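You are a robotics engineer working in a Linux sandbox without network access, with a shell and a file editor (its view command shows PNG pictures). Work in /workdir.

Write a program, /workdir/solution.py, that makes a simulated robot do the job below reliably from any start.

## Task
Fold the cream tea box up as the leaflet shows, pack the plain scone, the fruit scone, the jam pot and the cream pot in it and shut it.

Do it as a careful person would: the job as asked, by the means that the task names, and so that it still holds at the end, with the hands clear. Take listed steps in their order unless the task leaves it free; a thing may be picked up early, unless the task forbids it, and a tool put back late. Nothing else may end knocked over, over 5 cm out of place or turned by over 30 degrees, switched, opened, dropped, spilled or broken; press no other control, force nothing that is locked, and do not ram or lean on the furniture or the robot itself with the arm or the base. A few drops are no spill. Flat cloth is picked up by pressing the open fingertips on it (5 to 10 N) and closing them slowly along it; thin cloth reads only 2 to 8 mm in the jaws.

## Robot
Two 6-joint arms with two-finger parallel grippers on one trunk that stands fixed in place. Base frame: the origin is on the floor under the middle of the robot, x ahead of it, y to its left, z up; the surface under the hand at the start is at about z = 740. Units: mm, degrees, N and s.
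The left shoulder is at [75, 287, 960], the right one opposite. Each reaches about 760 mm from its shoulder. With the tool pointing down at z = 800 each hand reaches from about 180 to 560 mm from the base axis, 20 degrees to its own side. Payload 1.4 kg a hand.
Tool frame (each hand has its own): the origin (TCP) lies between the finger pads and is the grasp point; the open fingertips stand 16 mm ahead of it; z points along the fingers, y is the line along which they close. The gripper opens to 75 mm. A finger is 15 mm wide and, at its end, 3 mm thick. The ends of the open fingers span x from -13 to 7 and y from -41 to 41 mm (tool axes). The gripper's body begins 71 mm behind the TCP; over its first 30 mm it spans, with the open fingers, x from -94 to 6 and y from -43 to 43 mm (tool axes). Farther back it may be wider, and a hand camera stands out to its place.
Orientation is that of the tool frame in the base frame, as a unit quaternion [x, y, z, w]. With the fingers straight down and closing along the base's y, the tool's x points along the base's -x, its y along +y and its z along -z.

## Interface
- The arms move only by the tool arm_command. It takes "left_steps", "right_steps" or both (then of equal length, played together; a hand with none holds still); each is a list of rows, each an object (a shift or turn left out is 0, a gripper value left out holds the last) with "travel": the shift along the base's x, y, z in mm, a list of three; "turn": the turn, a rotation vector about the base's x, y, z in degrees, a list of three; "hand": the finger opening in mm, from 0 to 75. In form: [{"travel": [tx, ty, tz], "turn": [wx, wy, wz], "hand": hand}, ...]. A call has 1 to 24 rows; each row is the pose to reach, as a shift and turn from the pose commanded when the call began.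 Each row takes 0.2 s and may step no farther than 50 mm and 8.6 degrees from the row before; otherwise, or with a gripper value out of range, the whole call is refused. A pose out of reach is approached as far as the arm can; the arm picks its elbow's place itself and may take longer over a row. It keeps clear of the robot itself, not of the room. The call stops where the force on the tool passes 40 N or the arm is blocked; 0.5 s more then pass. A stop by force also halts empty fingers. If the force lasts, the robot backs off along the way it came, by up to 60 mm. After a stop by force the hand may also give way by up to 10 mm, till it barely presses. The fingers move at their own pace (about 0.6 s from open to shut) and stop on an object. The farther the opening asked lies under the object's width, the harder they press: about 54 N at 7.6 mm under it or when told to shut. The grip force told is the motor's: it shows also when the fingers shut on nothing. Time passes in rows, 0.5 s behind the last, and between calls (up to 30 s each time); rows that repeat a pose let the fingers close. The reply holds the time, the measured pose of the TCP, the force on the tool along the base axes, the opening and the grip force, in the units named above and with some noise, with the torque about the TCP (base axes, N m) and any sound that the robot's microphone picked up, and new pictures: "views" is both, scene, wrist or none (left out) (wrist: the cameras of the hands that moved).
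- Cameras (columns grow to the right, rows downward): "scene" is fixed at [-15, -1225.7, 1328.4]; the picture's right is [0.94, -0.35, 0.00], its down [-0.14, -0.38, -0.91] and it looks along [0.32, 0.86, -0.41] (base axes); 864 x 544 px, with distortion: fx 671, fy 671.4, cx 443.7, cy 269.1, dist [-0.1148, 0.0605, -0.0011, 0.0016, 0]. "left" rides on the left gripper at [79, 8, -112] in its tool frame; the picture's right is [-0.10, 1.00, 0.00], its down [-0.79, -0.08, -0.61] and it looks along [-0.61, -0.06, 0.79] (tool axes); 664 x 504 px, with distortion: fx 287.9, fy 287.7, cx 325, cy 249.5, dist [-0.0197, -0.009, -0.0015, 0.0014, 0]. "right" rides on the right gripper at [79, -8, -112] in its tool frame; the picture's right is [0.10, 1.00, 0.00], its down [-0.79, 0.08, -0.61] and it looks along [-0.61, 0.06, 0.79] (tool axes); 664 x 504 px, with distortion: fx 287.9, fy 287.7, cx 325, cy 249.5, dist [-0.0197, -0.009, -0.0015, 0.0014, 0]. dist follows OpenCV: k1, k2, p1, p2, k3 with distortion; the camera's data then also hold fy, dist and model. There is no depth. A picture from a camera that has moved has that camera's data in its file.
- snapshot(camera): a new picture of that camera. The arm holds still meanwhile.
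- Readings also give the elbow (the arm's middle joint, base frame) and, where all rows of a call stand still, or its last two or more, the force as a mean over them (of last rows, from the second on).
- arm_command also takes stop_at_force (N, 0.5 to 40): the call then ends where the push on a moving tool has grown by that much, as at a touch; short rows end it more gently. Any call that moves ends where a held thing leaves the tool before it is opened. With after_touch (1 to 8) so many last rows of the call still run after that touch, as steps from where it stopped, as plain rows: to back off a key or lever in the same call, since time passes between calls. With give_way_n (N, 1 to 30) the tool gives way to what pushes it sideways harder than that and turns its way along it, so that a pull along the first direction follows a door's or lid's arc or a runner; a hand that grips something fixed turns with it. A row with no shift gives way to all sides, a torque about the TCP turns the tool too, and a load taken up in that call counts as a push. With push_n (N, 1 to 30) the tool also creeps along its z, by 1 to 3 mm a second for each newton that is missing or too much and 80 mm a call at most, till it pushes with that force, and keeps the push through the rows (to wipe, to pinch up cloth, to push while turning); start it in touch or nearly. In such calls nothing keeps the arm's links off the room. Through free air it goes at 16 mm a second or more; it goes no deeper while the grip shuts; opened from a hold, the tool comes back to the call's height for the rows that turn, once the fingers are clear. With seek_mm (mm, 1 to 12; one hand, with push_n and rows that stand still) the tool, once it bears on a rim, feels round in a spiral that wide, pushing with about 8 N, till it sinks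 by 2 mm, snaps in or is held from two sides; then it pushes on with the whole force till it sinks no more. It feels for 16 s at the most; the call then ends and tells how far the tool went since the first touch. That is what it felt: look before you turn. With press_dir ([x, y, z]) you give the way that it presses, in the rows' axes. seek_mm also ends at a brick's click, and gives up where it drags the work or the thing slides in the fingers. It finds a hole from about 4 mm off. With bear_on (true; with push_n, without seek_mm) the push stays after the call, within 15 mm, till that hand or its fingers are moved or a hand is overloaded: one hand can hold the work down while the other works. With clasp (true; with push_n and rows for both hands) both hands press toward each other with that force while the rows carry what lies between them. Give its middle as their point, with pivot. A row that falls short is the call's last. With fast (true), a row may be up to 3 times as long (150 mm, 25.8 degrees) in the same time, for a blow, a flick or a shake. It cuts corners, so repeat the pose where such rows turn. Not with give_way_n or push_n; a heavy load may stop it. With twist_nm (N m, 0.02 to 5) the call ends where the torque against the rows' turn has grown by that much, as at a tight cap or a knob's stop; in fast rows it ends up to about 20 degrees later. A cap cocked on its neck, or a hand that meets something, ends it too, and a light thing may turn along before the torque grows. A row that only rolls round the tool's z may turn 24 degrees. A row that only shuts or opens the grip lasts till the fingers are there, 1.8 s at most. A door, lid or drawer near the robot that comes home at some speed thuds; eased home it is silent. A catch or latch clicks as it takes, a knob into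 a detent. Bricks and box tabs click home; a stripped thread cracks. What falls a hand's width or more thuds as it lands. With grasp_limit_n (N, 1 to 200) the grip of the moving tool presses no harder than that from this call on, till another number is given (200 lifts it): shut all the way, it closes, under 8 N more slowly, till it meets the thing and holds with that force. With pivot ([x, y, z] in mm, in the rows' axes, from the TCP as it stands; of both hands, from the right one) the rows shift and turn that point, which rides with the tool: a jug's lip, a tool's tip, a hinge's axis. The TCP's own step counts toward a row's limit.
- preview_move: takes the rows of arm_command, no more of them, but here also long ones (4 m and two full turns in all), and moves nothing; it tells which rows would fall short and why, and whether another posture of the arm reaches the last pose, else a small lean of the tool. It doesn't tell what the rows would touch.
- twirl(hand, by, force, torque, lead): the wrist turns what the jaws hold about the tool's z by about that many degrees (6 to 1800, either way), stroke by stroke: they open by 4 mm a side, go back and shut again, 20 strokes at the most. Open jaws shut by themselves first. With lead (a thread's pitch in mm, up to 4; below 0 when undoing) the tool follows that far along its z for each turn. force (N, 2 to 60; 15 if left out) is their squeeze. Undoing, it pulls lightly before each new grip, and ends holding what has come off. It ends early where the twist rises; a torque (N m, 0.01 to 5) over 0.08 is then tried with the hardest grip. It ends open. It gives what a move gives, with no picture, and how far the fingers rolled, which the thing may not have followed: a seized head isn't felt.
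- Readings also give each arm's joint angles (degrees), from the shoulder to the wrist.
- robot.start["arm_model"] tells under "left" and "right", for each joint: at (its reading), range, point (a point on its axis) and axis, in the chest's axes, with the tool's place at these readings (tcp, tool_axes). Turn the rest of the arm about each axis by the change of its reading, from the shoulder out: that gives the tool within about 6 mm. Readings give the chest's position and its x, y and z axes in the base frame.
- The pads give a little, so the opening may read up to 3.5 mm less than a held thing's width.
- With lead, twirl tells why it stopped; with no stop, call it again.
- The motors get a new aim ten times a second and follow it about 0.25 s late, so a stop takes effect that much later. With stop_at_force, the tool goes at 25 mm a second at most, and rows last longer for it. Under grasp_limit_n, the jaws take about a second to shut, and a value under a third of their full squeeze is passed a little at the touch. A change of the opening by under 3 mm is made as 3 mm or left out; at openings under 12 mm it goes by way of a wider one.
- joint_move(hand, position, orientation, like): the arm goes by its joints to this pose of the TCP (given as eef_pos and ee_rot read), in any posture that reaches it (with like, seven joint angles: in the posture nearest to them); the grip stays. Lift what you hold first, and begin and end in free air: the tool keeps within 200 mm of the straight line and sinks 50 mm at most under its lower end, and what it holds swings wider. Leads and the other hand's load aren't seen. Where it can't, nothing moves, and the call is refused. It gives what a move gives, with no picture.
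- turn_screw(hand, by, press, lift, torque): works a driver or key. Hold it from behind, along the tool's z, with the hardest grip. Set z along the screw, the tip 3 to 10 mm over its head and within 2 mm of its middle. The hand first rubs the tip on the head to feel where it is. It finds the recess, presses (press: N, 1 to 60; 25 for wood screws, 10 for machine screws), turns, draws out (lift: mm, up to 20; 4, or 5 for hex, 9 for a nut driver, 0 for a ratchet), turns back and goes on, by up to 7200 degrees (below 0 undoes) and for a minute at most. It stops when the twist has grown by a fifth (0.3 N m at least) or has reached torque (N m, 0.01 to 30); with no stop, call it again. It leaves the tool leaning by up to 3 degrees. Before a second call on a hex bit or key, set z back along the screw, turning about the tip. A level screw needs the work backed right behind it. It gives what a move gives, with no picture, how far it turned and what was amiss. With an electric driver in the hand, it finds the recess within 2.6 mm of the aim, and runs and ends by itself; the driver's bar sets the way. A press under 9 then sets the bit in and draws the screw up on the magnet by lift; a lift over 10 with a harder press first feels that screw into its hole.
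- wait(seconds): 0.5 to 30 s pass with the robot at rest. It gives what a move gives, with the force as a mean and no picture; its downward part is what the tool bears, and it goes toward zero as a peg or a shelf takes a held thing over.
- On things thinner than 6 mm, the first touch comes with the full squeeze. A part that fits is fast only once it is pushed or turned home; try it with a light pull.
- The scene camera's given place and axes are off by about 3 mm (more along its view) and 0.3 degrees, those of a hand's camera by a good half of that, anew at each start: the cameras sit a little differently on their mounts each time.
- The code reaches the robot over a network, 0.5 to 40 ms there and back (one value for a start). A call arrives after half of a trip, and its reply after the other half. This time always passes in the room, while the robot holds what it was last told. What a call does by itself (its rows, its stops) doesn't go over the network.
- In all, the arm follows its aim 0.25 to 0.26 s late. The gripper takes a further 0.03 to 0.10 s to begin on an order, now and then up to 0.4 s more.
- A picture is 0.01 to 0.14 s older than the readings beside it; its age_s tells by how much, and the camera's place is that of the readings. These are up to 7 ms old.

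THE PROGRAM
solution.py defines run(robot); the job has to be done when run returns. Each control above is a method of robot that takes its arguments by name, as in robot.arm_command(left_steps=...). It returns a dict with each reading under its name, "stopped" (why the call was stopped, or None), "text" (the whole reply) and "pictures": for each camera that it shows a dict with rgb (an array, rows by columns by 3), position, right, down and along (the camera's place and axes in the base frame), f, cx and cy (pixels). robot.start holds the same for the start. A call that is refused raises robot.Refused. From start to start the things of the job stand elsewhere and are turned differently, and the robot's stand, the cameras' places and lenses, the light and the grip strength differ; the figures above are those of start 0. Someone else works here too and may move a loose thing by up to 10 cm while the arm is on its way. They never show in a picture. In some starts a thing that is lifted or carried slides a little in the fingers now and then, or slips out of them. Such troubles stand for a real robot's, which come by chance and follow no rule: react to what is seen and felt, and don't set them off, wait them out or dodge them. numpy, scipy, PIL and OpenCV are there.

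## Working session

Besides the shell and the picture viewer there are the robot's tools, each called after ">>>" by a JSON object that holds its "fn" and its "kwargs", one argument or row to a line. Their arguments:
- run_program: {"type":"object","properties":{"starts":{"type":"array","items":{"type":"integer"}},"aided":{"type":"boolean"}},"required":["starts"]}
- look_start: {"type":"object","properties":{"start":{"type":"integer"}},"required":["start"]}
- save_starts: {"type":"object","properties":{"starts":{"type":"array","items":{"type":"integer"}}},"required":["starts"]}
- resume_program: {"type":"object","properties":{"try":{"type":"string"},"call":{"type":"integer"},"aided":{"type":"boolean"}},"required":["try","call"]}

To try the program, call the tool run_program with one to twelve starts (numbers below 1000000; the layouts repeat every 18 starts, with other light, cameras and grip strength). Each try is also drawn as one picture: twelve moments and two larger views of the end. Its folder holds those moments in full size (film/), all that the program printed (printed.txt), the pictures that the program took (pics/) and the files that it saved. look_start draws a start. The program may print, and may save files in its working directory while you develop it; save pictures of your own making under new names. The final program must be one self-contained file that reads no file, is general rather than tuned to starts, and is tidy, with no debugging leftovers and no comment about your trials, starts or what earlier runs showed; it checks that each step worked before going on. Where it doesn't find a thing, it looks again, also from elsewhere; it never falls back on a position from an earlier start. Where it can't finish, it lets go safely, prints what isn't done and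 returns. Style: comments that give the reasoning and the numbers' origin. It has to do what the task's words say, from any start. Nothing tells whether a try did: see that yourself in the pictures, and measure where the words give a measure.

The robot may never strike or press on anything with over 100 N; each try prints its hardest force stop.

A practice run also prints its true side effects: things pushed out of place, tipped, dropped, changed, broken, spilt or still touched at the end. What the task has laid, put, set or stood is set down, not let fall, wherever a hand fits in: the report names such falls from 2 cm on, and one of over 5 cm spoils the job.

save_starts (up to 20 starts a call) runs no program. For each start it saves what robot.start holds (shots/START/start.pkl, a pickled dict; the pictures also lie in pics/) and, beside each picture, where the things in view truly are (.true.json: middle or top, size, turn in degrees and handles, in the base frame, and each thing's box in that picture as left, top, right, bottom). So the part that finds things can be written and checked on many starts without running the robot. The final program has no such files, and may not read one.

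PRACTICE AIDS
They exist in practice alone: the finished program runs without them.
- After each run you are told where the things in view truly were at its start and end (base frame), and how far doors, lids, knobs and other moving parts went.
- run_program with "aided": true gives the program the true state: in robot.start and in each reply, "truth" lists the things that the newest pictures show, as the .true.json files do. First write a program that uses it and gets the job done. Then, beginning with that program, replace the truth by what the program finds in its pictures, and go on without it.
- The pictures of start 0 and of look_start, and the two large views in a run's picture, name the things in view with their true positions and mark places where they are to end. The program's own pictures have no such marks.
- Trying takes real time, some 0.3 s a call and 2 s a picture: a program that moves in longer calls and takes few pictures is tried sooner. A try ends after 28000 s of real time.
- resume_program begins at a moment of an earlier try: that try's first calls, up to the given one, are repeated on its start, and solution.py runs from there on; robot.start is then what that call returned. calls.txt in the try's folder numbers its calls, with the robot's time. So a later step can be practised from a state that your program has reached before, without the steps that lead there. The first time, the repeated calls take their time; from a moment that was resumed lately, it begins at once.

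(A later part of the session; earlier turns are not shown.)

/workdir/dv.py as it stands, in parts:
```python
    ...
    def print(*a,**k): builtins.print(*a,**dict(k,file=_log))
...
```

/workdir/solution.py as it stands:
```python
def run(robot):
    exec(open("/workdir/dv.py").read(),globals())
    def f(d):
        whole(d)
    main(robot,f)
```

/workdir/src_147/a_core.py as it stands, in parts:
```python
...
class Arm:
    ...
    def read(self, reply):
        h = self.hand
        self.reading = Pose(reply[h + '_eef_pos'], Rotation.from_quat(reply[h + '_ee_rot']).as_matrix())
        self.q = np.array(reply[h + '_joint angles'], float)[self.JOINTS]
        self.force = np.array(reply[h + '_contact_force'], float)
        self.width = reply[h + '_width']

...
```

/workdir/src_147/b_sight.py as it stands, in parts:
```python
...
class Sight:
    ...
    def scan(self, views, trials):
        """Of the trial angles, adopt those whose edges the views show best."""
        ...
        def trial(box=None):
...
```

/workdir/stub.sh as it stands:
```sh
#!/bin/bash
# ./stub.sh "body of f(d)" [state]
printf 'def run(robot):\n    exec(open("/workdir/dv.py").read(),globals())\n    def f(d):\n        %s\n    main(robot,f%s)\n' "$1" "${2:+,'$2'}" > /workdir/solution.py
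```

```bash
cd /workdir; sed -n 255,600p src/c_fold.py
```

```text
        self.move({'left': at(goal, 40)}, step=20)
        self.rise('left')


class Folder(Worker):
    """The moves that fold the card. In most of them one hand holds the box down while the other works."""

    def over(self, hand, spot, lean=31):
        """The pose from which the shut fingers come down to hold a spot of flat card."""
        R = stance(hand, X, 0, lean)
        return self.place(hand, vec(*spot, CARD)[:3] + 27 * Z, R, corner(R), 0)

    def hold(self, hand, spot, lean=31, force=28):
        """Press the card down, with the force set by the reading, well short of the arm's stop at 40 N."""
        R = stance(hand, X, 0, lean)
        spot, point, asked = vec(*spot, CARD)[:3], corner(R), force - 12
        on = self.place(hand, spot, R, point)
        self.move({hand: [on, self.place(hand, spot, R, point, force=-asked * Z)]}, rest=1)
        asked += force - self.arms[hand].force[2]
        self.move({hand: self.place(hand, spot, R, point, force=-asked * Z)})
        self.lift_off = {hand: [on, on.shifted(12 * Z)]}

    def drag(self, hand, spot, way):
        """Ease the holding finger to 7 N and draw the card a little way with it."""
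        R, spot = stance(hand, X, 0, 31), vec(*spot, CARD)
        self.move({hand: [self.place(hand, spot + k * way, R, corner(R), force=3.5 * k * unit(way) - 7 * Z)
                          for k in (0, 1)]}, step=4, rest=1)
        self.lift_off = {hand: [self.arms[hand].pose.shifted(z * Z) for z in (0, 12)]}

    def let_go(self, **options):
        self.move(self.lift_off, **options)
        self.rise(*HANDS)

    def touch(self, hand, pose, force=7):
        """Lower a hand to a pose on the table; gives the height to add for that force. Past the table's edge: -5."""
        arm = self.arms[hand]
        self.move({hand: pose.shifted(9 * Z)}, rest=2)
        free = arm.force[2]
        for z in np.arange(0, -9, -2.5):
            self.move({hand: pose.shifted(z * Z)}, step=5, rest=2)
            if arm.force[2] - free > 4:
                return z + (arm.force[2] - free - force) / 1.6
        return -5

    def peel(self):
        """Start the far side's crease. Nothing can get under flat card, and a pad that bears on an edge lifts only
        2 or 3 N before it slips. So the far side is held down and the near edge lifted: a lever of 211 mm."""
        self.lay((96, 40), (-132, -35), scraping=True)
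        # The arms keep clear of each other while the two spots lie about the robot's middle.
        y = np.clip(0.7 * (26 - self.box.p[1]), -45, 5)
        hand, held, edge, length, width, push = 'right', (98, y + 55), vec(-127, y - 20, 0), 211, 45, 5.5

        def at(angle, tilt, force=push, z=5, off=0):
            R, (c, s) = stance(hand, -X, tilt, 25, 22), cos_sin(angle)
            along, normal = Z * s - X * c, Z * c + X * s
            return self.place(hand, edge + X * length + along * (length + off) + Z * (floor + z), R,
                              corner(R, -X, width), width, normal * min(1.3, angle / 8, force) - along * force)

        floor = 0
        self.approach({'left': self.over('left', held), hand: at(0, 9, 0, 30, 6)})
        self.hold('left', held)
        floor = self.touch(hand, at(0, 9, 0, 0, 6))
        # The first pass, with the edge on the very tip, holds to about 33 degrees. It leaves the edge a little
        # in the air, so that the second gets further under it.
        for end, tilt in ((27, 9), (44, 13)):
            self.move({hand: [at(0, tilt, 0, 15, 7), at(0, tilt, 0, 0, 6)]})
            self.move({hand: [at(0, tilt, push * k, 0) for k in (0, 0.5, 1)]}, rest=1)
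            # The tip sticks to the table short of the edge until it is nearly unloaded, so the start is slow.
            self.move({hand: at(0, tilt, z=12)}, step=1.5)
            self.move({hand: [at(a, tilt) for a in np.linspace(5, end, 6)]}, step=9)
            self.wait(3)
            self.move({hand: [at(0.7 * end, tilt), at(0.45 * end, tilt, push / 2), at(0.25 * end, tilt, 0, off=18)]},
                      step=18)
        # Should the far edge touch the leaflet, it would jam there and keep the rest of the blank in the air.
        if self.room.clearance(self.box.at([(127, end, 0) for end in (-120, 0, 120)])) < 12:
            self.drag('left', held, -14 * X)
        self.let_go(step=4)

    def sweep(self, hand, side, end):
        """Fold a side whose edge stands off the table: a pad bears on the edge and pushes it up and over."""
        other, crease, held = OTHER[hand], SIDES[side] + ' side', (0, -55 * side)
        hinge, out, length, inset, width = vec(84 * side, 60 * side, CARD / 2), side * X, 43, 12, 60
        R, stiff, start = stance(hand, out, 10, 33), MOMENT / length, self.angles[crease]

        def at(angle, share=1.0, off=0):
            (c, s), r = cos_sin(angle), length - inset
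            along, normal = out * c + Z * s, Z * c - out * s
            if angle < 90:
                # The edge sticks to the pad where it first touches, and locks unless the pad keeps rising with it.
                depth = np.clip(length * cos_sin(start)[1] - 2, 5, inset) - np.interp(angle - start, (0, 20), (0, 1.5))
                spot = hinge + out * (length * c + CARD / 2 * s) + Z * min(length * s - depth, r + 2 * c)
                force = stiff * (Z * np.clip((1 - 1.3 * s) / c, 0, 1) - out * np.interp(angle, (50, 90), (1.3, 1)))
            else:
                # Now the tip bears on the face. Past 136 degrees the ears meet the card and bend back: 4.5 N more.
                spot = hinge + r * along - normal * CARD / 2
                force = normal * (np.interp(angle, (90, 120), (stiff, MOMENT / r)) +
                                  np.interp(angle, (132, 143), (0, 4.5)))
            # A crease that has been folded before is soft until it is back where it was then.
            soft = np.clip((angle - start + 10) / (0.67 * start), 0.3, 1) if start > 35 else 1
            return self.place(hand, spot + off * out, R, corner(R, out, width), width, force * share * soft)

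        def first():
            return {other: self.over(other, held), hand: at(start, 0, 9).shifted(30 * Z)}

        self.lay(held, (hinge + out * (length * cos_sin(start)[0] + 5))[:2], reach=first().items())
        self.approach(first())
        start = self.angles[crease]     # now seen from close by
        self.hold(other, held)
        self.move({hand: [at(start, 0, 9), at(start, 0), at(start + 2)]}, step=8)
        self.move({hand: [at(a) for a in np.linspace(start + 10, end, 10)]}, step=6)
        self.wait(SET)
        # The hand leaves upward: should it have slipped over the edge, it would unfold the panel on the way back.
        self.move({hand: [at(0.87 * end, 0.5), at(0.78 * end, 0), at(0.78 * end, 0).shifted(25 * Z)]})
        self.let_go()

    def lead(self, hand, goals, **options):
        """Move a hand that pinches the card, and see that it still does: shut on nothing, the jaws read 0."""
        if self.arms[hand].width > 1:
            self.move(goals, carrying=True, **options)
        if self.arms[hand].width < 1:
            raise Trouble('the card is not in the hand')

    def tip(self, hand, side, y, held, hinge, out, end, lean=30):
        """Start a crease: the other hand keeps the panel flat while this one takes a side wall and tips the box up."""
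        other, R, hinge = OTHER[hand], stance(hand, X, 0, lean), vec(*hinge, CARD / 2)

        def at(angle, off=0):
            tipped = turn(np.cross(Z, out), angle)
            spot = hinge + tipped @ (vec(side * 85.5, y, 17) - hinge)
            return self.place(hand, spot - off * R[:, 2], tipped @ R, corner(R))

        self.lay(held, reach=[(hand, at(end)), (other, self.over(other, held))])
        self.approach({other: self.over(other, held), hand: at(0, 45).opened(44)})
        self.move({hand: at(0)}, rest=1)
        self.grip(hand, 0, 30)
        self.hold(other, held, force=24)
        # However far the arm gets, a box that is still in the jaws has to be set down again.
        with contextlib.suppress(Trouble):
            self.lead(hand, {hand: [at(a) for a in np.linspace(0, end, 7)[1:]]}, step=10)
        self.wait(6)
        self.lead(hand, {hand: [at(0.75 * end), at(0.45 * end)]})
        # Should the wall have slid down in the jaws, it lands early; a light grip lets it slide back unharmed.
        self.grip(hand, 0, 6)
        # The holding finger rises with the panel as that springs up, or it would flatten the crease again.
        on, rise = self.lift_off[other][0], max(27, (vec(*held, 0) - hinge) @ out)
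        self.lead(hand, {hand: [at(0.35 * end), at(0.2 * end), at(0)],
                         other: [on.shifted(share * rise * Z) for share in (0, 0.45, 1)]})
        self.grip(hand, 44)
        self.move({hand: at(0, 40)}, step=20)
        self.rise(*HANDS)

    def ears(self, hand, sides, end):
        """Turn the ears at this hand's end of the box in, with the shut fingers for a peg."""
        other, way = OTHER[hand], SIGN[hand]

        def at(side, angle, share=1.0, off=0):
            c, s = cos_sin(angle)
            along, normal = way * Y * c - side * X * s, -way * Y * s - side * X * c
            # Pushed high up, the side wall would lean in and jam the ear on the card under it: the tip leads, low down.
            R = stance(hand, X * side, np.interp(angle, (-45, 0, 35, 80, 130), (5, 17, 17, 0, -10)), 31)
            # Where the ear passes over a slot, the peg rubs up and toward the crease, lest the ear's corner drop in.
            radius, z = np.interp(angle, (55, 110), (41, 36)), np.interp(angle, (55, 110), (8, 18))
            # The fingers' slanting edge meets the ear's top 14 mm ahead of their lowest corner.
            crease = vec(side * 85.5, way * (90.6 + min(8 * s, 25 * s)), z)
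            spot = crease + radius * along - (CARD / 2 + 5 + off) * normal
            # An ear's short crease yields at 70 N mm.
            force = normal * np.interp(angle, (-30, 10), (0, 70 / radius))
            return self.place(hand, spot, R, corner(R), 0, share * force)

        held = (0, -50 * way)
        self.lay(held, *[(6 + 126 * side, 110 * way) for side in sides],
                 reach=[(hand, at(side, angle)) for side in sides for angle in (-45, -10)])
        self.approach({other: self.over(other, held), hand: at(sides[0], -45, 0, 9).shifted(50 * Z)})
        self.hold(other, held, force=24)
        for side in sides:
            beside, back = at(side, -45, 0, 9), at(side, 80, 0, 5)
            self.move({hand: [beside.shifted(43 * Z), beside]}, step=25)
            self.move({hand: [at(side, a) for a in (*range(-30, 131, 20), end)]}, step=9)
            self.wait(8)
            self.move({hand: [at(side, 130, 0.6), at(side, 100, 0.2), back, back.shifted(40 * Z)]})
        self.let_go()

    def nudge(self, side, inward):
        """Push a side wall upright. Its crease holds it anywhere within 5 degrees of where it would spring to."""
        R = stance('left', X, 0, 31)

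        def path(*spots):
            return [self.place('left', vec(side * x, 65, z), R, corner(R), 0) for x, z in spots]

        self.approach({'right': self.over('right', (0, -50)), 'left': path((116, 60))})
        self.hold('right', (0, -50), force=24)
        self.move({'left': path((116, 22), (84 - inward, 22))}, step=14, rest=1)
        self.move({'left': path((110, 22), (110, 60))}, step=14)
        self.let_go()

    def roll(self, start, rolled):
        """Raise the front wall and roll the inner wall over and down: the inner finger leads the inner wall round,
        while the outer one comes to stand behind the front wall, so that shutting the jaws drives the tabs home."""
        hand, held, reach = 'left', (0, -55), 27

        def ray(angle):
            return vec(0, *cos_sin(angle))

        def pose(spot, tilt, width, force):
            return self.place(hand, spot, stance(hand, Y, tilt), vec(0, -width / 2 - 1.5, TIP[2]), width, force)

        def raising(angle, share=1.0, off=0):
            tilt = np.interp(angle, (30, 90), (35, 25))
            edge = vec(0, 89 + off, CARD / 2) + 89.4 * ray(angle)
            # The finger's back, which tapers by 10 degrees, bears on the edge 12 mm above the tip.
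            return pose(edge - 12 * ray(100 - tilt) + 2.8 * ray(10 - tilt), tilt, np.interp(angle, (50, 90), (0, 50)),
                        ray(190 - tilt) * np.interp(angle, (20, 60), (5, 3)) * share)

        def catching(y, z, force=0):
            # The jaws are wide open and well tilted, so that the inner wall rises between them.
            return pose(vec(0, y, z) + 76.5 * ray(135), 45, 75, -force * Y)

        def rolling(angle):
            tilt = np.interp(angle, (60, 90, 135), (25, 20, 8))
            crease = vec(0, 89, 44.3) + 6.7 * ray(90 + min(90, 0.8 * angle))
            spot = crease + reach * ray(90 + angle) + 2.8 * ray(angle)
            # The outer finger passes the top of the front wall 10 mm off, then closes in on it.
            behind = np.interp(angle, (90, 118), (101, 92))
            width = min(50, (behind - spot[1]) / cos_sin(tilt)[0] - 1.5) if angle > 60 else 50
            return pose(spot, tilt, width, -ray(angle) * MOMENT / reach * (1, angle < 90, 1))

        self.lay(held, (0, 188))
        if rolled < 55:
            self.approach({'right': self.over('right', held), hand: raising(start, 0, 14).shifted(35 * Z)})
            self.hold('right', held)
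            self.move({hand: [raising(start, 0, 14), raising(start, 0)]}, step=8)
            self.move({hand: [raising(a) for a in np.linspace(start, max(start, 50), 4)]}, step=8)
            self.move({hand: [raising(a) for a in np.linspace(62, 90, 6)]}, step=8)
            self.move({hand: [rolling(a) for a in range(0, 91, 15)]}, step=5)
        else:
            # The wall has been rolled before and has sprung back: the outer finger raises it again.
            self.approach({'right': self.over('right', held), hand: catching(132, 55)})
            self.hold('right', held)
            self.move({hand: [catching(132, 26), catching(91, 29, 3)]}, step=8)
        # The jaws answer sooner than the arm, so each opening is given one row late.
        self.move({hand: [rolling(min(a, 135)).opened(rolling(a - 7.5).w)
                          for a in np.arange(97.5 if rolled < 55 else 120, 143, 7.5)]})
        self.clinch()

    def clinch(self):
        """With the left jaws astride the rolled wall, pinch its foot so that the tabs scrape along to their slots."""
        def astride(y, z, width=None):
            return self.place('left', vec(0, y, z), DOWN, width=width)

        # The tabs are longer than the wall is high: the inner wall swings in a little raised, then is drawn down.
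        self.move({'left': [astride(79, 18, 29), astride(79, 9, 29)]}, step=4, rest=1)
        for light in (15, 19, 23):
            self.move({'left': astride(82, 9, 22)})
            self.grip('left', 0, 30)
            self.grip('left', 0)
            self.move({'left': astride(85.6, 9)})
            # Under a light grip the pads slide down the wall, at 1.1 times that force, and draw the tabs in.
            self.grip('left', 0, light)
            self.move({'left': astride(85.6, 3 - 1.1 * light / 1.6)}, step=3, rest=2)
            self.move({'left': astride(85.6, 5)})
            self.grip('left', 16)
            if self.clicks >= 2:
                break
        self.grip('left', 50)
        self.let_go()

    def seat(self):
        """Press the top of the rolled wall down, so that the tabs go in all the way."""
        spot = (0, 84.5, 45.7)
        self.approach({'left': self.over('left', spot, 0), 'right': self.over('right', (0, -100)).shifted(40 * Z)})
        self.hold('left', spot, 0, 24)
        self.let_go()

    def behind_lid(self, wall, lid, width=0, r=148, off=0, force=None):
        """With the back wall and the lid at these angles: the right hand with its front finger on the lid's outer
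        face, r from its crease and `off` away from it, or under its edge while the lid lies low."""
        tilt = np.interp(wall + lid, (35, 75), (55, 30))
        off += 20 * cos_sin(max(0, 100 - tilt - wall - lid))[1]
        crease = vec(0, -89, CARD / 2) + turn(-X, wall) @ (-43.2 * Y)
        spot = crease + turn(-X, wall + lid) @ vec(0, -r, -CARD / 2 - off)
        return self.place('right', spot, stance('right', -Y, tilt), vec(0, width / 2 + 3, TIP[2]), width, force)

    def raise_wall(self):
        """Push the lid up from behind until the back wall stands against the sides."""
        self.moor()
        held, low = (0, 20), max(13, self.angles['back wall'] + self.angles['lid'] - 6)
        edge = 202 if self.angles['flap'] < 30 else 168     # a flap that is still flat lengthens the lid

        def at(wall, lid, off=0):
            return self.behind_lid(wall, lid, r=edge - 20, off=off)

        # The hand is tilted far over: were it any lower, its body would sweep the pots along.
        beyond = self.eased('right', self.behind_lid(low, 0, r=edge + 32))
        self.approach({'left': self.over('left', held), 'right': beyond}, right=TABLE + 130)
        self.hold('left', held, force=20)
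        self.move({'right': [at(a, a / 7) for a in np.linspace(low, 90, 7)] + [at(90, 20)]}, step=16)
        self.wait(SET)
        self.move({'right': [at(80, 10), at(60, 5), at(45, 0, 20)]}, step=22)
        self.move(self.lift_off, step=8)
        # The hand stands under the lid's edge, and must leave backward before it can rise.
        away = Pose(self.box.at((0, -310, 235)), self.box.R @ stance('right', -Y, 15))
        self.move({'right': self.eased('right', away)}, step=30, twist=8)

    def bend(self, crease, spot, side, slants, end, least=0):
        """Fold a panel of the raised lid: the right jaws pinch a spot of it and turn it about its crease.
        The fingers point down the lid with their broad side toward `side`, and slant that way by `slants` at
        the start, the middle and the end; the card turns in the jaws as on a pin. Below the angle `least`
        the wrist cannot follow, so the jaws close askew and turn the panel that far by themselves."""
        hand, held, start = 'right', (0, 45), self.angles[crease]

        def panel(angle):
            # The wrist has more roll left if the lid is borne up a little toward the end.
            wall = self.angles['back wall'] + np.interp(angle, (95, 155), (0, 12))
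            R, t = self.sight.card.frames(self.box, {**self.angles, 'back wall': wall, crease: angle})
            i = self.sight.card.names.index(crease)
            return Pose(t[i], R[i])

        def at(angle, off=0):
            c, s = cos_sin(np.interp(angle, (0, 80, 155), slants))
            x, z = -side * X * c - Y * s, Y * c - side * X * s
            R = panel(max(angle, least)).R @ np.c_[x, np.cross(z, x), z]
            return Pose(panel(angle).at((*spot, CARD / 2)) - R @ (-2, 0, 10 + off), R)

        def stroke():
            return [at(a) for a in np.linspace(max(start, least), end, 9)]

        self.lay(held, reach=[(hand, at(start))], yaw=-6)
        self.approach({'left': self.over('left', held), hand: [at(start, 45).opened(55), at(start), *stroke()[::2]]},
                      right=TABLE + 215)
        start = self.angles[crease]     # now seen from close by
        self.hold('left', held, force=24)
        self.move({hand: [at(start, 45), at(start)]}, rest=1)
        self.grip(hand, 0, 25)
        self.lead(hand, {hand: stroke()}, step=8)
        self.wait(SET)
        self.lead(hand, {hand: [at(a) for a in np.linspace(end, 0.6 * end, 4)]}, step=8)
        self.grip(hand, 30)
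        self.move({hand: at(0.6 * end, 60)}, step=15)
        self.let_go()

    def shut_lid(self):
        """Shut the lid. Only the flap's friction keeps it down, so the flap has to be sprung in past the front wall."""
        self.moor()
        wall, lid = self.angles['back wall'], self.angles['lid']

        def guide(y, z, force=0):
```

```bash
cd /workdir; cat src/*.py > solution.py; awk 'length>120{print FILENAME": "FNR}' solution.py; python3 -c "
import ast,re
s=open('solution.py').read(); t=ast.parse(s)
names=[n.name for n in ast.walk(t) if isinstance(n,ast.FunctionDef)]
print([n for n in names if len(re.findall(r'\b'+n+r'\b',s))<2]); print(len(s.split('\n')))"; grep -n -i "trial\|start [0-9]\|debug\|run [0-9]\|truth" solution.py | cut -c1-140
```

```text
['run']
2028
3:The arms' readings lie millimetres and degrees from the truth, so the blank serves as a gauge: a model of its
103:    """One arm: its chain, its latest readings and how far these lie from the truth."""
109:    # The faults that part the readings from the truth: joint offsets (6, degrees), sag under the arm's own weight
737:    def scan(self, views, trials):
738:        """Of the trial angles, adopt those whose edges the views show best."""
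739:        def score(trial):
740:            frames = self.card.frames(self.box, {**self.angles, **trial})
749:        self.angles.update(max(trials, key=score))
831:        def trial(box=None):
842:        share = trial()
845:            moved = trial(self.search(views, kept, 120, 21, creases)[0])
848:            share = moved if moved > (share if touched else max(share + 0.15, 0.55)) else trial()
```

```bash
cd /workdir && grep -n -i "trial" solution.py | head -30; cat src/*.py | cmp - solution.py && wc -l solution.py
```

```text
737:    def scan(self, views, trials):
738:        """Of the trial angles, adopt those whose edges the views show best."""
739:        def score(trial):
740:            frames = self.card.frames(self.box, {**self.angles, **trial})
749:        self.angles.update(max(trials, key=score))
831:        def trial(box=None):
842:        share = trial()
845:            moved = trial(self.search(views, kept, 120, 21, creases)[0])
848:            share = moved if moved > (share if touched else max(share + 0.15, 0.55)) else trial()
2027 solution.py
```

```bash
cd /workdir && grep -n "trial" src/*.py && grep -n "trial" dv.py stub.sh; sed -n 730,860p solution.py
```

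```text
src/b_sight.py:385:    def scan(self, views, trials):
src/b_sight.py:386:        """Of the trial angles, adopt those whose edges the views show best."""
src/b_sight.py:387:        def score(trial):
src/b_sight.py:388:            frames = self.card.frames(self.box, {**self.angles, **trial})
src/b_sight.py:397:        self.angles.update(max(trials, key=score))
src/b_sight.py:479:        def trial(box=None):
src/b_sight.py:490:        share = trial()
src/b_sight.py:493:            moved = trial(self.search(views, kept, 120, 21, creases)[0])
src/b_sight.py:496:            share = moved if moved > (share if touched else max(share + 0.15, 0.55)) else trial()
                    inner, outer = (view.sample(colour, view.project(shifts[:, None] + p)) for p in turned)
                    score[i] += np.nansum(inner - outer, 1)
                count += pairs.shape[1]
            i, k = np.unravel_index(score.argmax(), score.shape)
            box, shift, swing = Pose(box.p + shifts[k], turn(Z, turns[i]) @ box.R), step, twist
        return box, score.max() / count

    def scan(self, views, trials):
        """Of the trial angles, adopt those whose edges the views show best."""
        def score(trial):
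            frames = self.card.frames(self.box, {**self.angles, **trial})
            total = 0
            for view in views:
                _, _, pixels, out, sure = self.card.edges(frames, view)
                offset, clear = view.steps(pixels, out, 2.5)
                merit = np.minimum(clear, 0.6) * (1 - (offset / 4) ** 2) - 0.25
                total += np.nansum(np.where(sure, merit, merit.clip(-0.05)))
            return total

        self.angles.update(max(trials, key=score))

    def fit(self, views, radii, leave=(), learn=True):
        """Bring faults, pose and angles into the best agreement with the edges, seeking these ever nearer.
        Panels swung by the creases in `leave` don't count. Gives the share of edges met in each view."""
        names, n = self.card.names, len(self.faults)
        first = n + 2 + len(names)
        # Unknowns: faults, box (x, y, yaw), angles, each view's own twist. A crease that was folded creeps.
        creep = [0.01 if name in self.locked else 0.5 if abs(self.angles[name]) < 3 else 3 for name in names[1:]]
        prior = np.diag(np.r_[np.zeros(n), 0.3, 0.3, 0.1, creep, ([0.8] * 3 + [0.2] * 3) * len(views)] ** 2)
        prior[:n + 3, :n + 3] += self.doubt
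        weight, faults = np.linalg.inv(prior), self.faults.copy()
        moved = np.r_[np.zeros(first), np.ravel([view.own for view in views])]
        moved[n:n + 3] = *(self.box.p - self.kept.p)[:2], to_rotvec(self.box.R @ self.kept.R.T)[2]
        counts = self.card.unmoved(leave)
        for radius in radii:
            R, t = frames = self.card.frames(self.box, self.angles)
            axes, hinges = np.einsum('pij,pj->pi', R, self.card.axes), np.einsum('pij,pj->pi', R, self.card.hinges) + t
            axes[0], hinges[0] = Z, self.box.p
            rows, misses, shares = [], [], []
            for i, view in enumerate(views):
                places, panel, pixels, out, sure = self.card.edges(frames, view)
                offset, clear = view.steps(pixels, out, radius)
                k = (clear > 0.3) & counts[panel]
                met = k & (np.abs(offset) < 1.2)
                shares.append(met.sum() / ((np.isfinite(clear) & counts[panel] & (sure | met)).sum() + 10))
                rate, twist = view.rates(places[k], out[k])
                swing = np.einsum('npi,ni->np', np.cross(axes, places[k, None] - hinges), rate)
                J = np.zeros((k.sum(), len(moved)))
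                J[:, :first] = np.c_[twist @ view.slope, rate[:, :2], np.radians(swing) * self.card.carries[panel[k]]]
                J[:, first + 6 * i:first + 6 * i + 6] = twist
                rows.append(J)
                misses.append(offset[k])
            J, miss, step = np.concatenate(rows), np.concatenate(misses), np.zeros(len(moved))
            scale = max(0.6, radius / 4)
            for _ in range(4):
                # Cauchy weights: an edge that belongs to something else pulls hardly at all.
                trust = 1 / (scale ** 2 + (miss - J @ step) ** 2) / 2
                normal = J.T @ (J * trust[:, None]) + weight
                step = np.linalg.solve(normal, J.T @ (trust * miss) - weight @ moved)
            moved += step
            self.box = Pose(self.box.p + (*step[n:n + 2], 0), turn(Z, step[n + 2]) @ self.box.R)
            for name, change in zip(names[1:], step[n + 3:first]):
                self.angles[name] = max(self.angles[name] + change, -60 if ' ear' in name else -4)
            for view, own in zip(views, moved[first:].reshape(-1, 6)):
                view.own = own.copy()
                view.aim(faults + moved[:n])
        if learn:
            self.faults += moved[:n]
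            self.kept, self.doubt = self.box, np.linalg.inv(normal)[:n + 3, :n + 3]
        else:
            for view in views:
                view.own += view.slope @ moved[:n]
        return shares

    def guess(self, views, name):
        """Find a crease's angle anew, by trying all that it can have."""
        low, high = (-60, 130) if ' ear' in name else (-6, 110)
        step = math.degrees(4 / self.card.reach(name))
        if name == 'lid':
            # The back wall bears the greater moment, so the lid's own crease is never folded much farther.
            self.scan(views, [{'back wall': wall, name: angle}
                              for wall in range(0, 95, 8) for angle in np.arange(low, wall + 12, 1.5 * step)])
        elif name == 'inner wall':
            # The wall's three creases are seen as one shape: unrolled, sprung back part of the way, or rolled in.
            shapes = (0, 0), (25, 10), (42, 10), (55, 10), (55, 25), (55, 40), (55, 55)
            self.scan(views, [{'front wall': wall, 'wall top': top, name: inner} for wall, (top, inner) in
                              [*itertools.product(range(0, 95, 4), shapes), (89, (80, 99))]])
        else:
            self.scan(views, [{name: angle} for angle in np.arange(low, high, step)])

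    def update(self, views, creases, need):
        """Take in new views, with the angles of these creases unknown, if the two best show `need` of their edges."""
        angles, kept, doubt = dict(self.angles), self.kept, self.doubt

        def reset():
            self.angles.update(angles)
            self.box, self.kept, self.doubt = kept, kept, doubt.copy()
            for view in views:
                view.own[:] = 0
                view.aim(self.faults)

        def trial(box=None):
            reset()
            if box:
                self.release(box)
            self.fit(views, (9, 6, 3), creases, learn=False)
            for i, name in enumerate(creases):
                self.guess(views, name)
                if name == 'lid':       # the wings and the flap are small, and can be told only on a well-placed lid
                    self.fit(views, (4, 3, 2), creases[i + 1:], learn=False)
            return np.mean(sorted(self.fit(views, (4, 3, 2), learn=False))[-2:])

        share = trial()
        if share < 0.8:
            reset()
            moved = trial(self.search(views, kept, 120, 21, creases)[0])
            # A low camera hardly tells how far off the box is: one that was not touched is presumed to lie still.
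            touched = doubt[-1, -1] > 50
            share = moved if moved > (share if touched else max(share + 0.15, 0.55)) else trial()
        # A search may light on the leaflet or a tray, so a box that seems to lie far off has to fit well.
        if share < need or share < 0.6 and np.linalg.norm(self.box.p - kept.p) > 40:
            reset()
            return False
        self.fit(views, (2, 2))
        return True


class Room:
    """The table seen from above: where its near edge runs and how much free space there is at each place."""

    CELL = 3
```

```bash
cd /workdir && python3 - <<'E'
p='src/b_sight.py'
s=open(p).read()
for a,b in [("def scan(self, views, trials):","def scan(self, views, choices):"),
 ('"""Of the trial angles, adopt those whose edges the views show best."""','"""Of these choices of angles, adopt the one whose edges the views show best."""'),
 ("def score(trial):","def score(choice):"),("{**self.angles, **trial}","{**self.angles, **choice}"),
 ("max(trials, key=score)","max(choices, key=score)"),("def trial(box=None):","def match(box=None):"),
 ("share = trial()","share = match()"),("moved = trial(self","moved = match(self"),("else trial()","else match()")]:
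    assert s.count(a)==1,a
    s=s.replace(a,b)
open(p,'w').write(s)
E
grep -n "match" src/*.py | head; cat src/*.py > solution.py; python3 -c "import solution" && grep -n -i -E "trial|start [0-9]|earlier run|debug|open\(|pickle|imwrite" solution.py | head -20; cp -r src src_148
```

```text
src/b_sight.py:284:            misses = np.array([cv2.matchTemplate(patch, s, cv2.TM_SQDIFF, mask=mask) for s in sketches])
src/b_sight.py:286:            match = 1 - misses.min() / ((sketches[best] - behind) ** 2).sum()
src/b_sight.py:287:            fits.append((grid[i + di - 16, k + dk - 16], tops[best], match))
src/b_sight.py:479:        def match(box=None):
src/b_sight.py:490:        share = match()
src/b_sight.py:493:            moved = match(self.search(views, kept, 120, 21, creases)[0])
src/b_sight.py:496:            share = moved if moved > (share if touched else max(share + 0.15, 0.55)) else match()
src/d_pack.py:25:        """The item's place in a view (None if it doesn't show), and how well it matches."""
src/d_pack.py:28:        top, match = view.food(name, TABLE + CARD + height, taken)
src/d_pack.py:29:        return self.foot_of(view, top, height) if match > 0.45 else None, match
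1100:    def lid_is_open(self):
1106:        if strayed and self.lid_is_open():
1501:        beside = self.behind_lid(wall - 12, lid, r=200 if self.lid_is_open() else 148)
1934:                return self.angles[name] > (87 if self.troubled else 80) or not self.lid_is_open()
1944:        self.work('fold the flap', lambda: self.angles['flap'] > 48 or not self.lid_is_open(), act,
1975:            if self.packed and self.lid_is_open():
```

>>> {"fn": "run_program", "kwargs": {
  "starts": [322,323,324,325,326,327,328,329,330,332,333,334]
}}

```text
start 322: the program ran to its end; ended at 1619 s after 1243 calls; force stops 0; side effects: ct cream on the floor; picture: runs/148_start322/film.png
truly, at the start (base frame, mm): cream tea box middle [460.0, 31.0, 741.0], turned -175.0 degrees; plain scone middle [413.0, 387.0, 760.0], turned 106.0 degrees; cream tea box inside top [460.0, 30.0, 743.0], turned -175.0 degrees; fruit scone middle [438.0, 301.0, 760.0], turned 146.0 degrees; jam pot middle [548.0, -452.0, 760.0], turned 62.0 degrees; cream pot middle [469.0, -410.0, 759.0], turned 62.0 degrees; cream tea box right front ear middle [345.0, 134.0, 741.0], turned to -0.0 degrees (shut 90.0, open 0.0); cream tea box right back ear middle [365.0, -88.0, 741.0], turned to 0.0 degrees (shut 90.0, open 0.0); cream tea box right lid wing middle [385.0, -196.0, 741.0], turned to 0.0 degrees (shut 90.0, open 0.0); cream tea box right side middle [355.0, 22.0, 741.0], turned to 0.0 degrees (shut 90.0, open 0.0); cream tea box front wall middle [450.0, 142.0, 741.0], turned to -0.0 degrees (shut 90.0, open 0.0); cream tea box wall top middle [448.0, 166.0, 741.0], turned to -0.0 degrees (shut 90.0, open 0.0); cream tea box inner wall middle [445.0, 191.0, 741.0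], turned to 0.0 degrees (shut 90.0, open 0.0); cream tea box back wall middle [470.0, -79.0, 741.0], turned to -0.0 degrees (shut 90.0, open 0.0); cream tea box lid middle [480.0, -184.0, 741.0], turned to 0.0 degrees (shut 90.0, open 0.0); scone tray middle [425.0, 344.0, 745.0], turned -164.0 degrees
truly, at the end (base frame, mm): cream tea box middle [390.0, 42.0, 741.0], turned 175.0 degrees; plain scone middle [427.0, 71.0, 758.0], turned 51.0 degrees; cream tea box inside top [390.0, 41.0, 743.0], turned 175.0 degrees; fruit scone middle [362.0, 78.0, 758.0], turned 105.0 degrees; jam pot middle [422.0, 6.0, 758.0], turned 85.0 degrees; cream tea box lid flap middle [367.0, -196.0, 903.0], turned to 56.2 degrees (shut 90.0, open 0.0); cream tea box right lid wing middle [294.0, -123.0, 841.0], turned to 90.0 degrees (shut 90.0, open 0.0); cream tea box lid middle [373.0, -140.0, 827.0], turned to 5.2 degrees (shut 90.0, open 0.0); cream tea box left lid wing middle [452.0, -138.0, 841.0], turned to 90.6 degrees (shut 90.0, open 0.0); cream tea box right side middle [306.0, 50.0, 763.0], turned to 89.0 degrees (shut 90.0, open 0.0); cream tea box wall top middle [398.0, 128.0, 785.0], turned to 88.2 degrees (shut 90.0, open 0.0); cream tea box right back ear middle [322.0, -37.0, 763.0], turned to 89.9 degrees (shut 90.0, open 0.0); cream tea box inner wall middle [398.0, 124.0, 764.0], turned to 90.8 degrees (shut 90.0, open 0.0); cream tea box front wall middle [398.0, 131.0, 763.0], turned to 89.3 degrees (shut 90.0, open 0.0); cream tea box back wall middle [380.0, -63.0, 755.0], turned to 39.0 degrees (shut 90.0, open 0.0); cream tea box left side middle [474.0, 34.0, 763.0], turned to 89.0 degrees (shut 90.0, open 0.0)
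truly, parts that move: cream tea box right front ear turns from 90 (shut) to 0 (open) degrees: -0 at the start, -29.2 to 140.2 on the way, 89.5 at the end; cream tea box right back ear turns from 90 (shut) to 0 (open) degrees: 0 at the start, -29.2 to 152 on the way, 89.9 at the end; cream tea box right lid wing turns from 90 (shut) to 0 (open) degrees: 0 at the start, 0 to 151.2 on the way, 90 at the end; cream tea box right side turns from 90 (shut) to 0 (open) degrees: 0 at the start, -2.8 to 146.9 on the way, 89 at the end; cream tea box front wall turns from 90 (shut) to 0 (open) degrees: -0 at the start, -0.1 to 90.6 on the way, 89.3 at the end; cream tea box wall top turns from 90 (shut) to 0 (open) degrees: -0 at the start, -0.2 to 97.6 on the way, 88.2 at the end; cream tea box inner wall turns from 90 (shut) to 0 (open) degrees: 0 at the start, 0 to 108.5 on the way, 90.8 at the end; cream tea box back wall turns from 90 (shut) to 0 (open) degrees: -0 at the start, -1.6 to 90.6 on the way, 39 at the end
pack the cream pot: stopped in row 8 (right hand): the held thing left the tool; the commanded pose is now the measured one
pack the cream pot: the cream pot has gone
pack the cream pot: the cream pot is not to be seen
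pack the cream pot: the cream pot is not to be seen
pack the cream pot: the cream pot is not to be seen
pack the cream pot: the cream pot is not to be seen
pack the food: could not pack the cream pot
pack the cream pot: the cream pot is not to be seen
pack the cream pot: the cream pot is not to be seen
pack the cream pot: the cream pot has fallen over and cannot be stood up
pack the cream pot: the cream pot is not to be seen
pack the cream pot: the cream pot is not to be seen
pack the cream pot: the cream pot has gone
pack the food: could not pack the cream pot
pack the food: could not pack the food
pack the cream pot: the cream pot is not to be seen
pack the cream pot: the cream pot is not to be seen
pack the cream pot: the cream pot is not to be seen
pack the cream pot: the cream pot is not to be seen
pack the cream pot: the cream pot is not to be seen
pack the cream pot: the cream pot is not to be seen
pack the food: could not pack the cream pot
pack the cream pot: the cream pot is not to be seen
pack the cream pot: the cream pot is not to be seen
pack the cream pot: the cream pot is not to be seen
pack the cream pot: the cream pot is not to be seen
pack the cream pot: the cream pot is not to be seen
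pack the cream pot: the cream pot is not to be seen
pack the food: could not pack the cream pot
pack the food: could not pack the food
Not done: pack the food, shut the lid

start 323: the program ran to its end; ended at 856 s after 485 calls; force stops 0; side effects: none; picture: runs/148_start323/film.png
truly, at the start (base frame, mm): cream tea box middle [371.0, 101.0, 741.0], turned -174.0 degrees; plain scone middle [483.0, 448.0, 760.0], turned 44.0 degrees; cream tea box inside top [371.0, 99.0, 743.0], turned -174.0 degrees; fruit scone middle [419.0, 386.0, 760.0], turned 84.0 degrees; jam pot middle [398.0, -328.0, 760.0], turned 144.0 degrees; cream pot middle [344.0, -401.0, 759.0], turned 144.0 degrees; cream tea box right lid wing middle [296.0, -127.0, 741.0], turned to 0.0 degrees (shut 90.0, open 0.0); cream tea box lid middle [392.0, -115.0, 741.0], turned to 0.0 degrees (shut 90.0, open 0.0); cream tea box right back ear middle [276.0, -19.0, 741.0], turned to 0.0 degrees (shut 90.0, open 0.0); cream tea box back wall middle [381.0, -10.0, 741.0], turned to -0.0 degrees (shut 90.0, open 0.0); cream tea box lid flap middle [401.0, -215.0, 741.0], turned to 0.0 degrees (shut 90.0, open 0.0); cream tea box right front ear middle [255.0, 203.0, 741.0], turned to -0.0 degrees (shut 90.0, open 0.0); cream tea box left lid wing middle [487.0, -108.0, 741.0], turned to 0.0 degrees (shut 90.0, open 0.0); cream tea box front wall middle [360.0, 211.0, 741.0], turned to -0.0 degrees (shut 90.0, open 0.0); cream tea box right side middle [266.0, 90.0, 741.0], turned to 0.0 degrees (shut 90.0, open 0.0); cream tea box wall top middle [358.0, 236.0, 741.0], turned to 0.0 degrees (shut 90.0, open 0.0)
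truly, at the end (base frame, mm): cream tea box inside top [386.0, 46.0, 743.0], turned 175.0 degrees; cream tea box wall top middle [394.0, 133.0, 785.0], turned to 88.6 degrees (shut 90.0, open 0.0); cream tea box right side middle [303.0, 55.0, 763.0], turned to 89.6 degrees (shut 90.0, open 0.0); cream tea box right lid wing middle [307.0, 50.0, 765.0], turned to 89.9 degrees (shut 90.0, open 0.0); cream tea box lid middle [386.0, 40.0, 781.0], turned to 95.0 degrees (shut 90.0, open 0.0); cream tea box inner wall middle [394.0, 129.0, 764.0], turned to 90.5 degrees (shut 90.0, open 0.0); cream tea box right back ear middle [319.0, -33.0, 763.0], turned to 89.3 degrees (shut 90.0, open 0.0); cream tea box front wall middle [394.0, 136.0, 763.0], turned to 89.3 degrees (shut 90.0, open 0.0); cream tea box lid flap middle [393.0, 125.0, 761.0], turned to 84.5 degrees (shut 90.0, open 0.0); cream tea box back wall middle [378.0, -42.0, 763.0], turned to 87.2 degrees (shut 90.0, open 0.0); cream tea box left side middle [470.0, 40.0, 763.0], turned to 89.6 degrees (shut 90.0, open 0.0); preserves tray middle [371.0, -364.0, 745.0], turned 144.0 degrees; box leaflet middle [642.0, 36.0, 873.0], turned -92.0 degrees; scone tray middle [451.0, 417.0, 745.0], turned 134.0 degrees
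truly, parts that move: cream tea box right lid wing turns from 90 (shut) to 0 (open) degrees: 0 at the start, 0 to 151.4 on the way, 89.9 at the end; cream tea box lid turns from 90 (shut) to 0 (open) degrees: 0 at the start, -1.8 to 95.1 on the way, 95 at the end; cream tea box right back ear turns from 90 (shut) to 0 (open) degrees: 0 at the start, -29.8 to 147.7 on the way, 89.3 at the end; cream tea box back wall turns from 90 (shut) to 0 (open) degrees: -0 at the start, -0.1 to 90.8 on the way, 87.2 at the end; cream tea box lid flap turns from 90 (shut) to 0 (open) degrees: 0 at the start, -3.7 to 122.8 on the way, 84.5 at the end; cream tea box right front ear turns from 90 (shut) to 0 (open) degrees: -0 at the start, -29.9 to 142.2 on the way, 89.5 at the end; cream tea box left lid wing turns from 90 (shut) to 0 (open) degrees: 0 at the start, 0 to 151.3 on the way, 90.1 at the end; cream tea box front wall turns from 90 (shut) to 0 (open) degrees: -0 at the start, -0.1 to 90 on the way, 89.3 at the end
The box is folded, packed and shut.

start 324: the program ran to its end; ended at 840 s after 483 calls; force stops 0; side effects: none; picture: runs/148_start324/film.png
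truly, at the start (base frame, mm): cream tea box middle [443.0, 8.0, 741.0], turned 176.0 degrees; plain scone middle [447.0, 347.0, 760.0], turned 157.0 degrees; cream tea box inside top [442.0, 6.0, 743.0], turned 176.0 degrees; fruit scone middle [530.0, 312.0, 760.0], turned -163.0 degrees; jam pot middle [465.0, -460.0, 760.0], turned 110.0 degrees; cream pot middle [380.0, -490.0, 759.0], turned 110.0 degrees; cream tea box right front ear middle [344.0, 127.0, 741.0], turned to -0.0 degrees (shut 90.0, open 0.0); cream tea box right side middle [337.0, 15.0, 741.0], turned to 0.0 degrees (shut 90.0, open 0.0); cream tea box front wall middle [450.0, 118.0, 741.0], turned to -0.0 degrees (shut 90.0, open 0.0); cream tea box right lid wing middle [333.0, -205.0, 741.0], turned to 0.0 degrees (shut 90.0, open 0.0); cream tea box wall top middle [451.0, 143.0, 741.0], turned to 0.0 degrees (shut 90.0, open 0.0); cream tea box right back ear middle [330.0, -95.0, 741.0], turned to 0.0 degrees (shut 90.0, open 0.0); cream tea box inner wall middle [453.0, 168.0, 741.0], turned to 0.0 degrees (shut 90.0, open 0.0); cream tea box lid middle [429.0, -208.0, 741.0], turned to 0.0 degrees (shut 90.0, open 0.0); cream tea box back wall middle [436.0, -103.0, 741.0], turned to -0.0 degrees (shut 90.0, open 0.0); cream tea box lid flap middle [423.0, -309.0, 741.0], turned to 0.0 degrees (shut 90.0, open 0.0)
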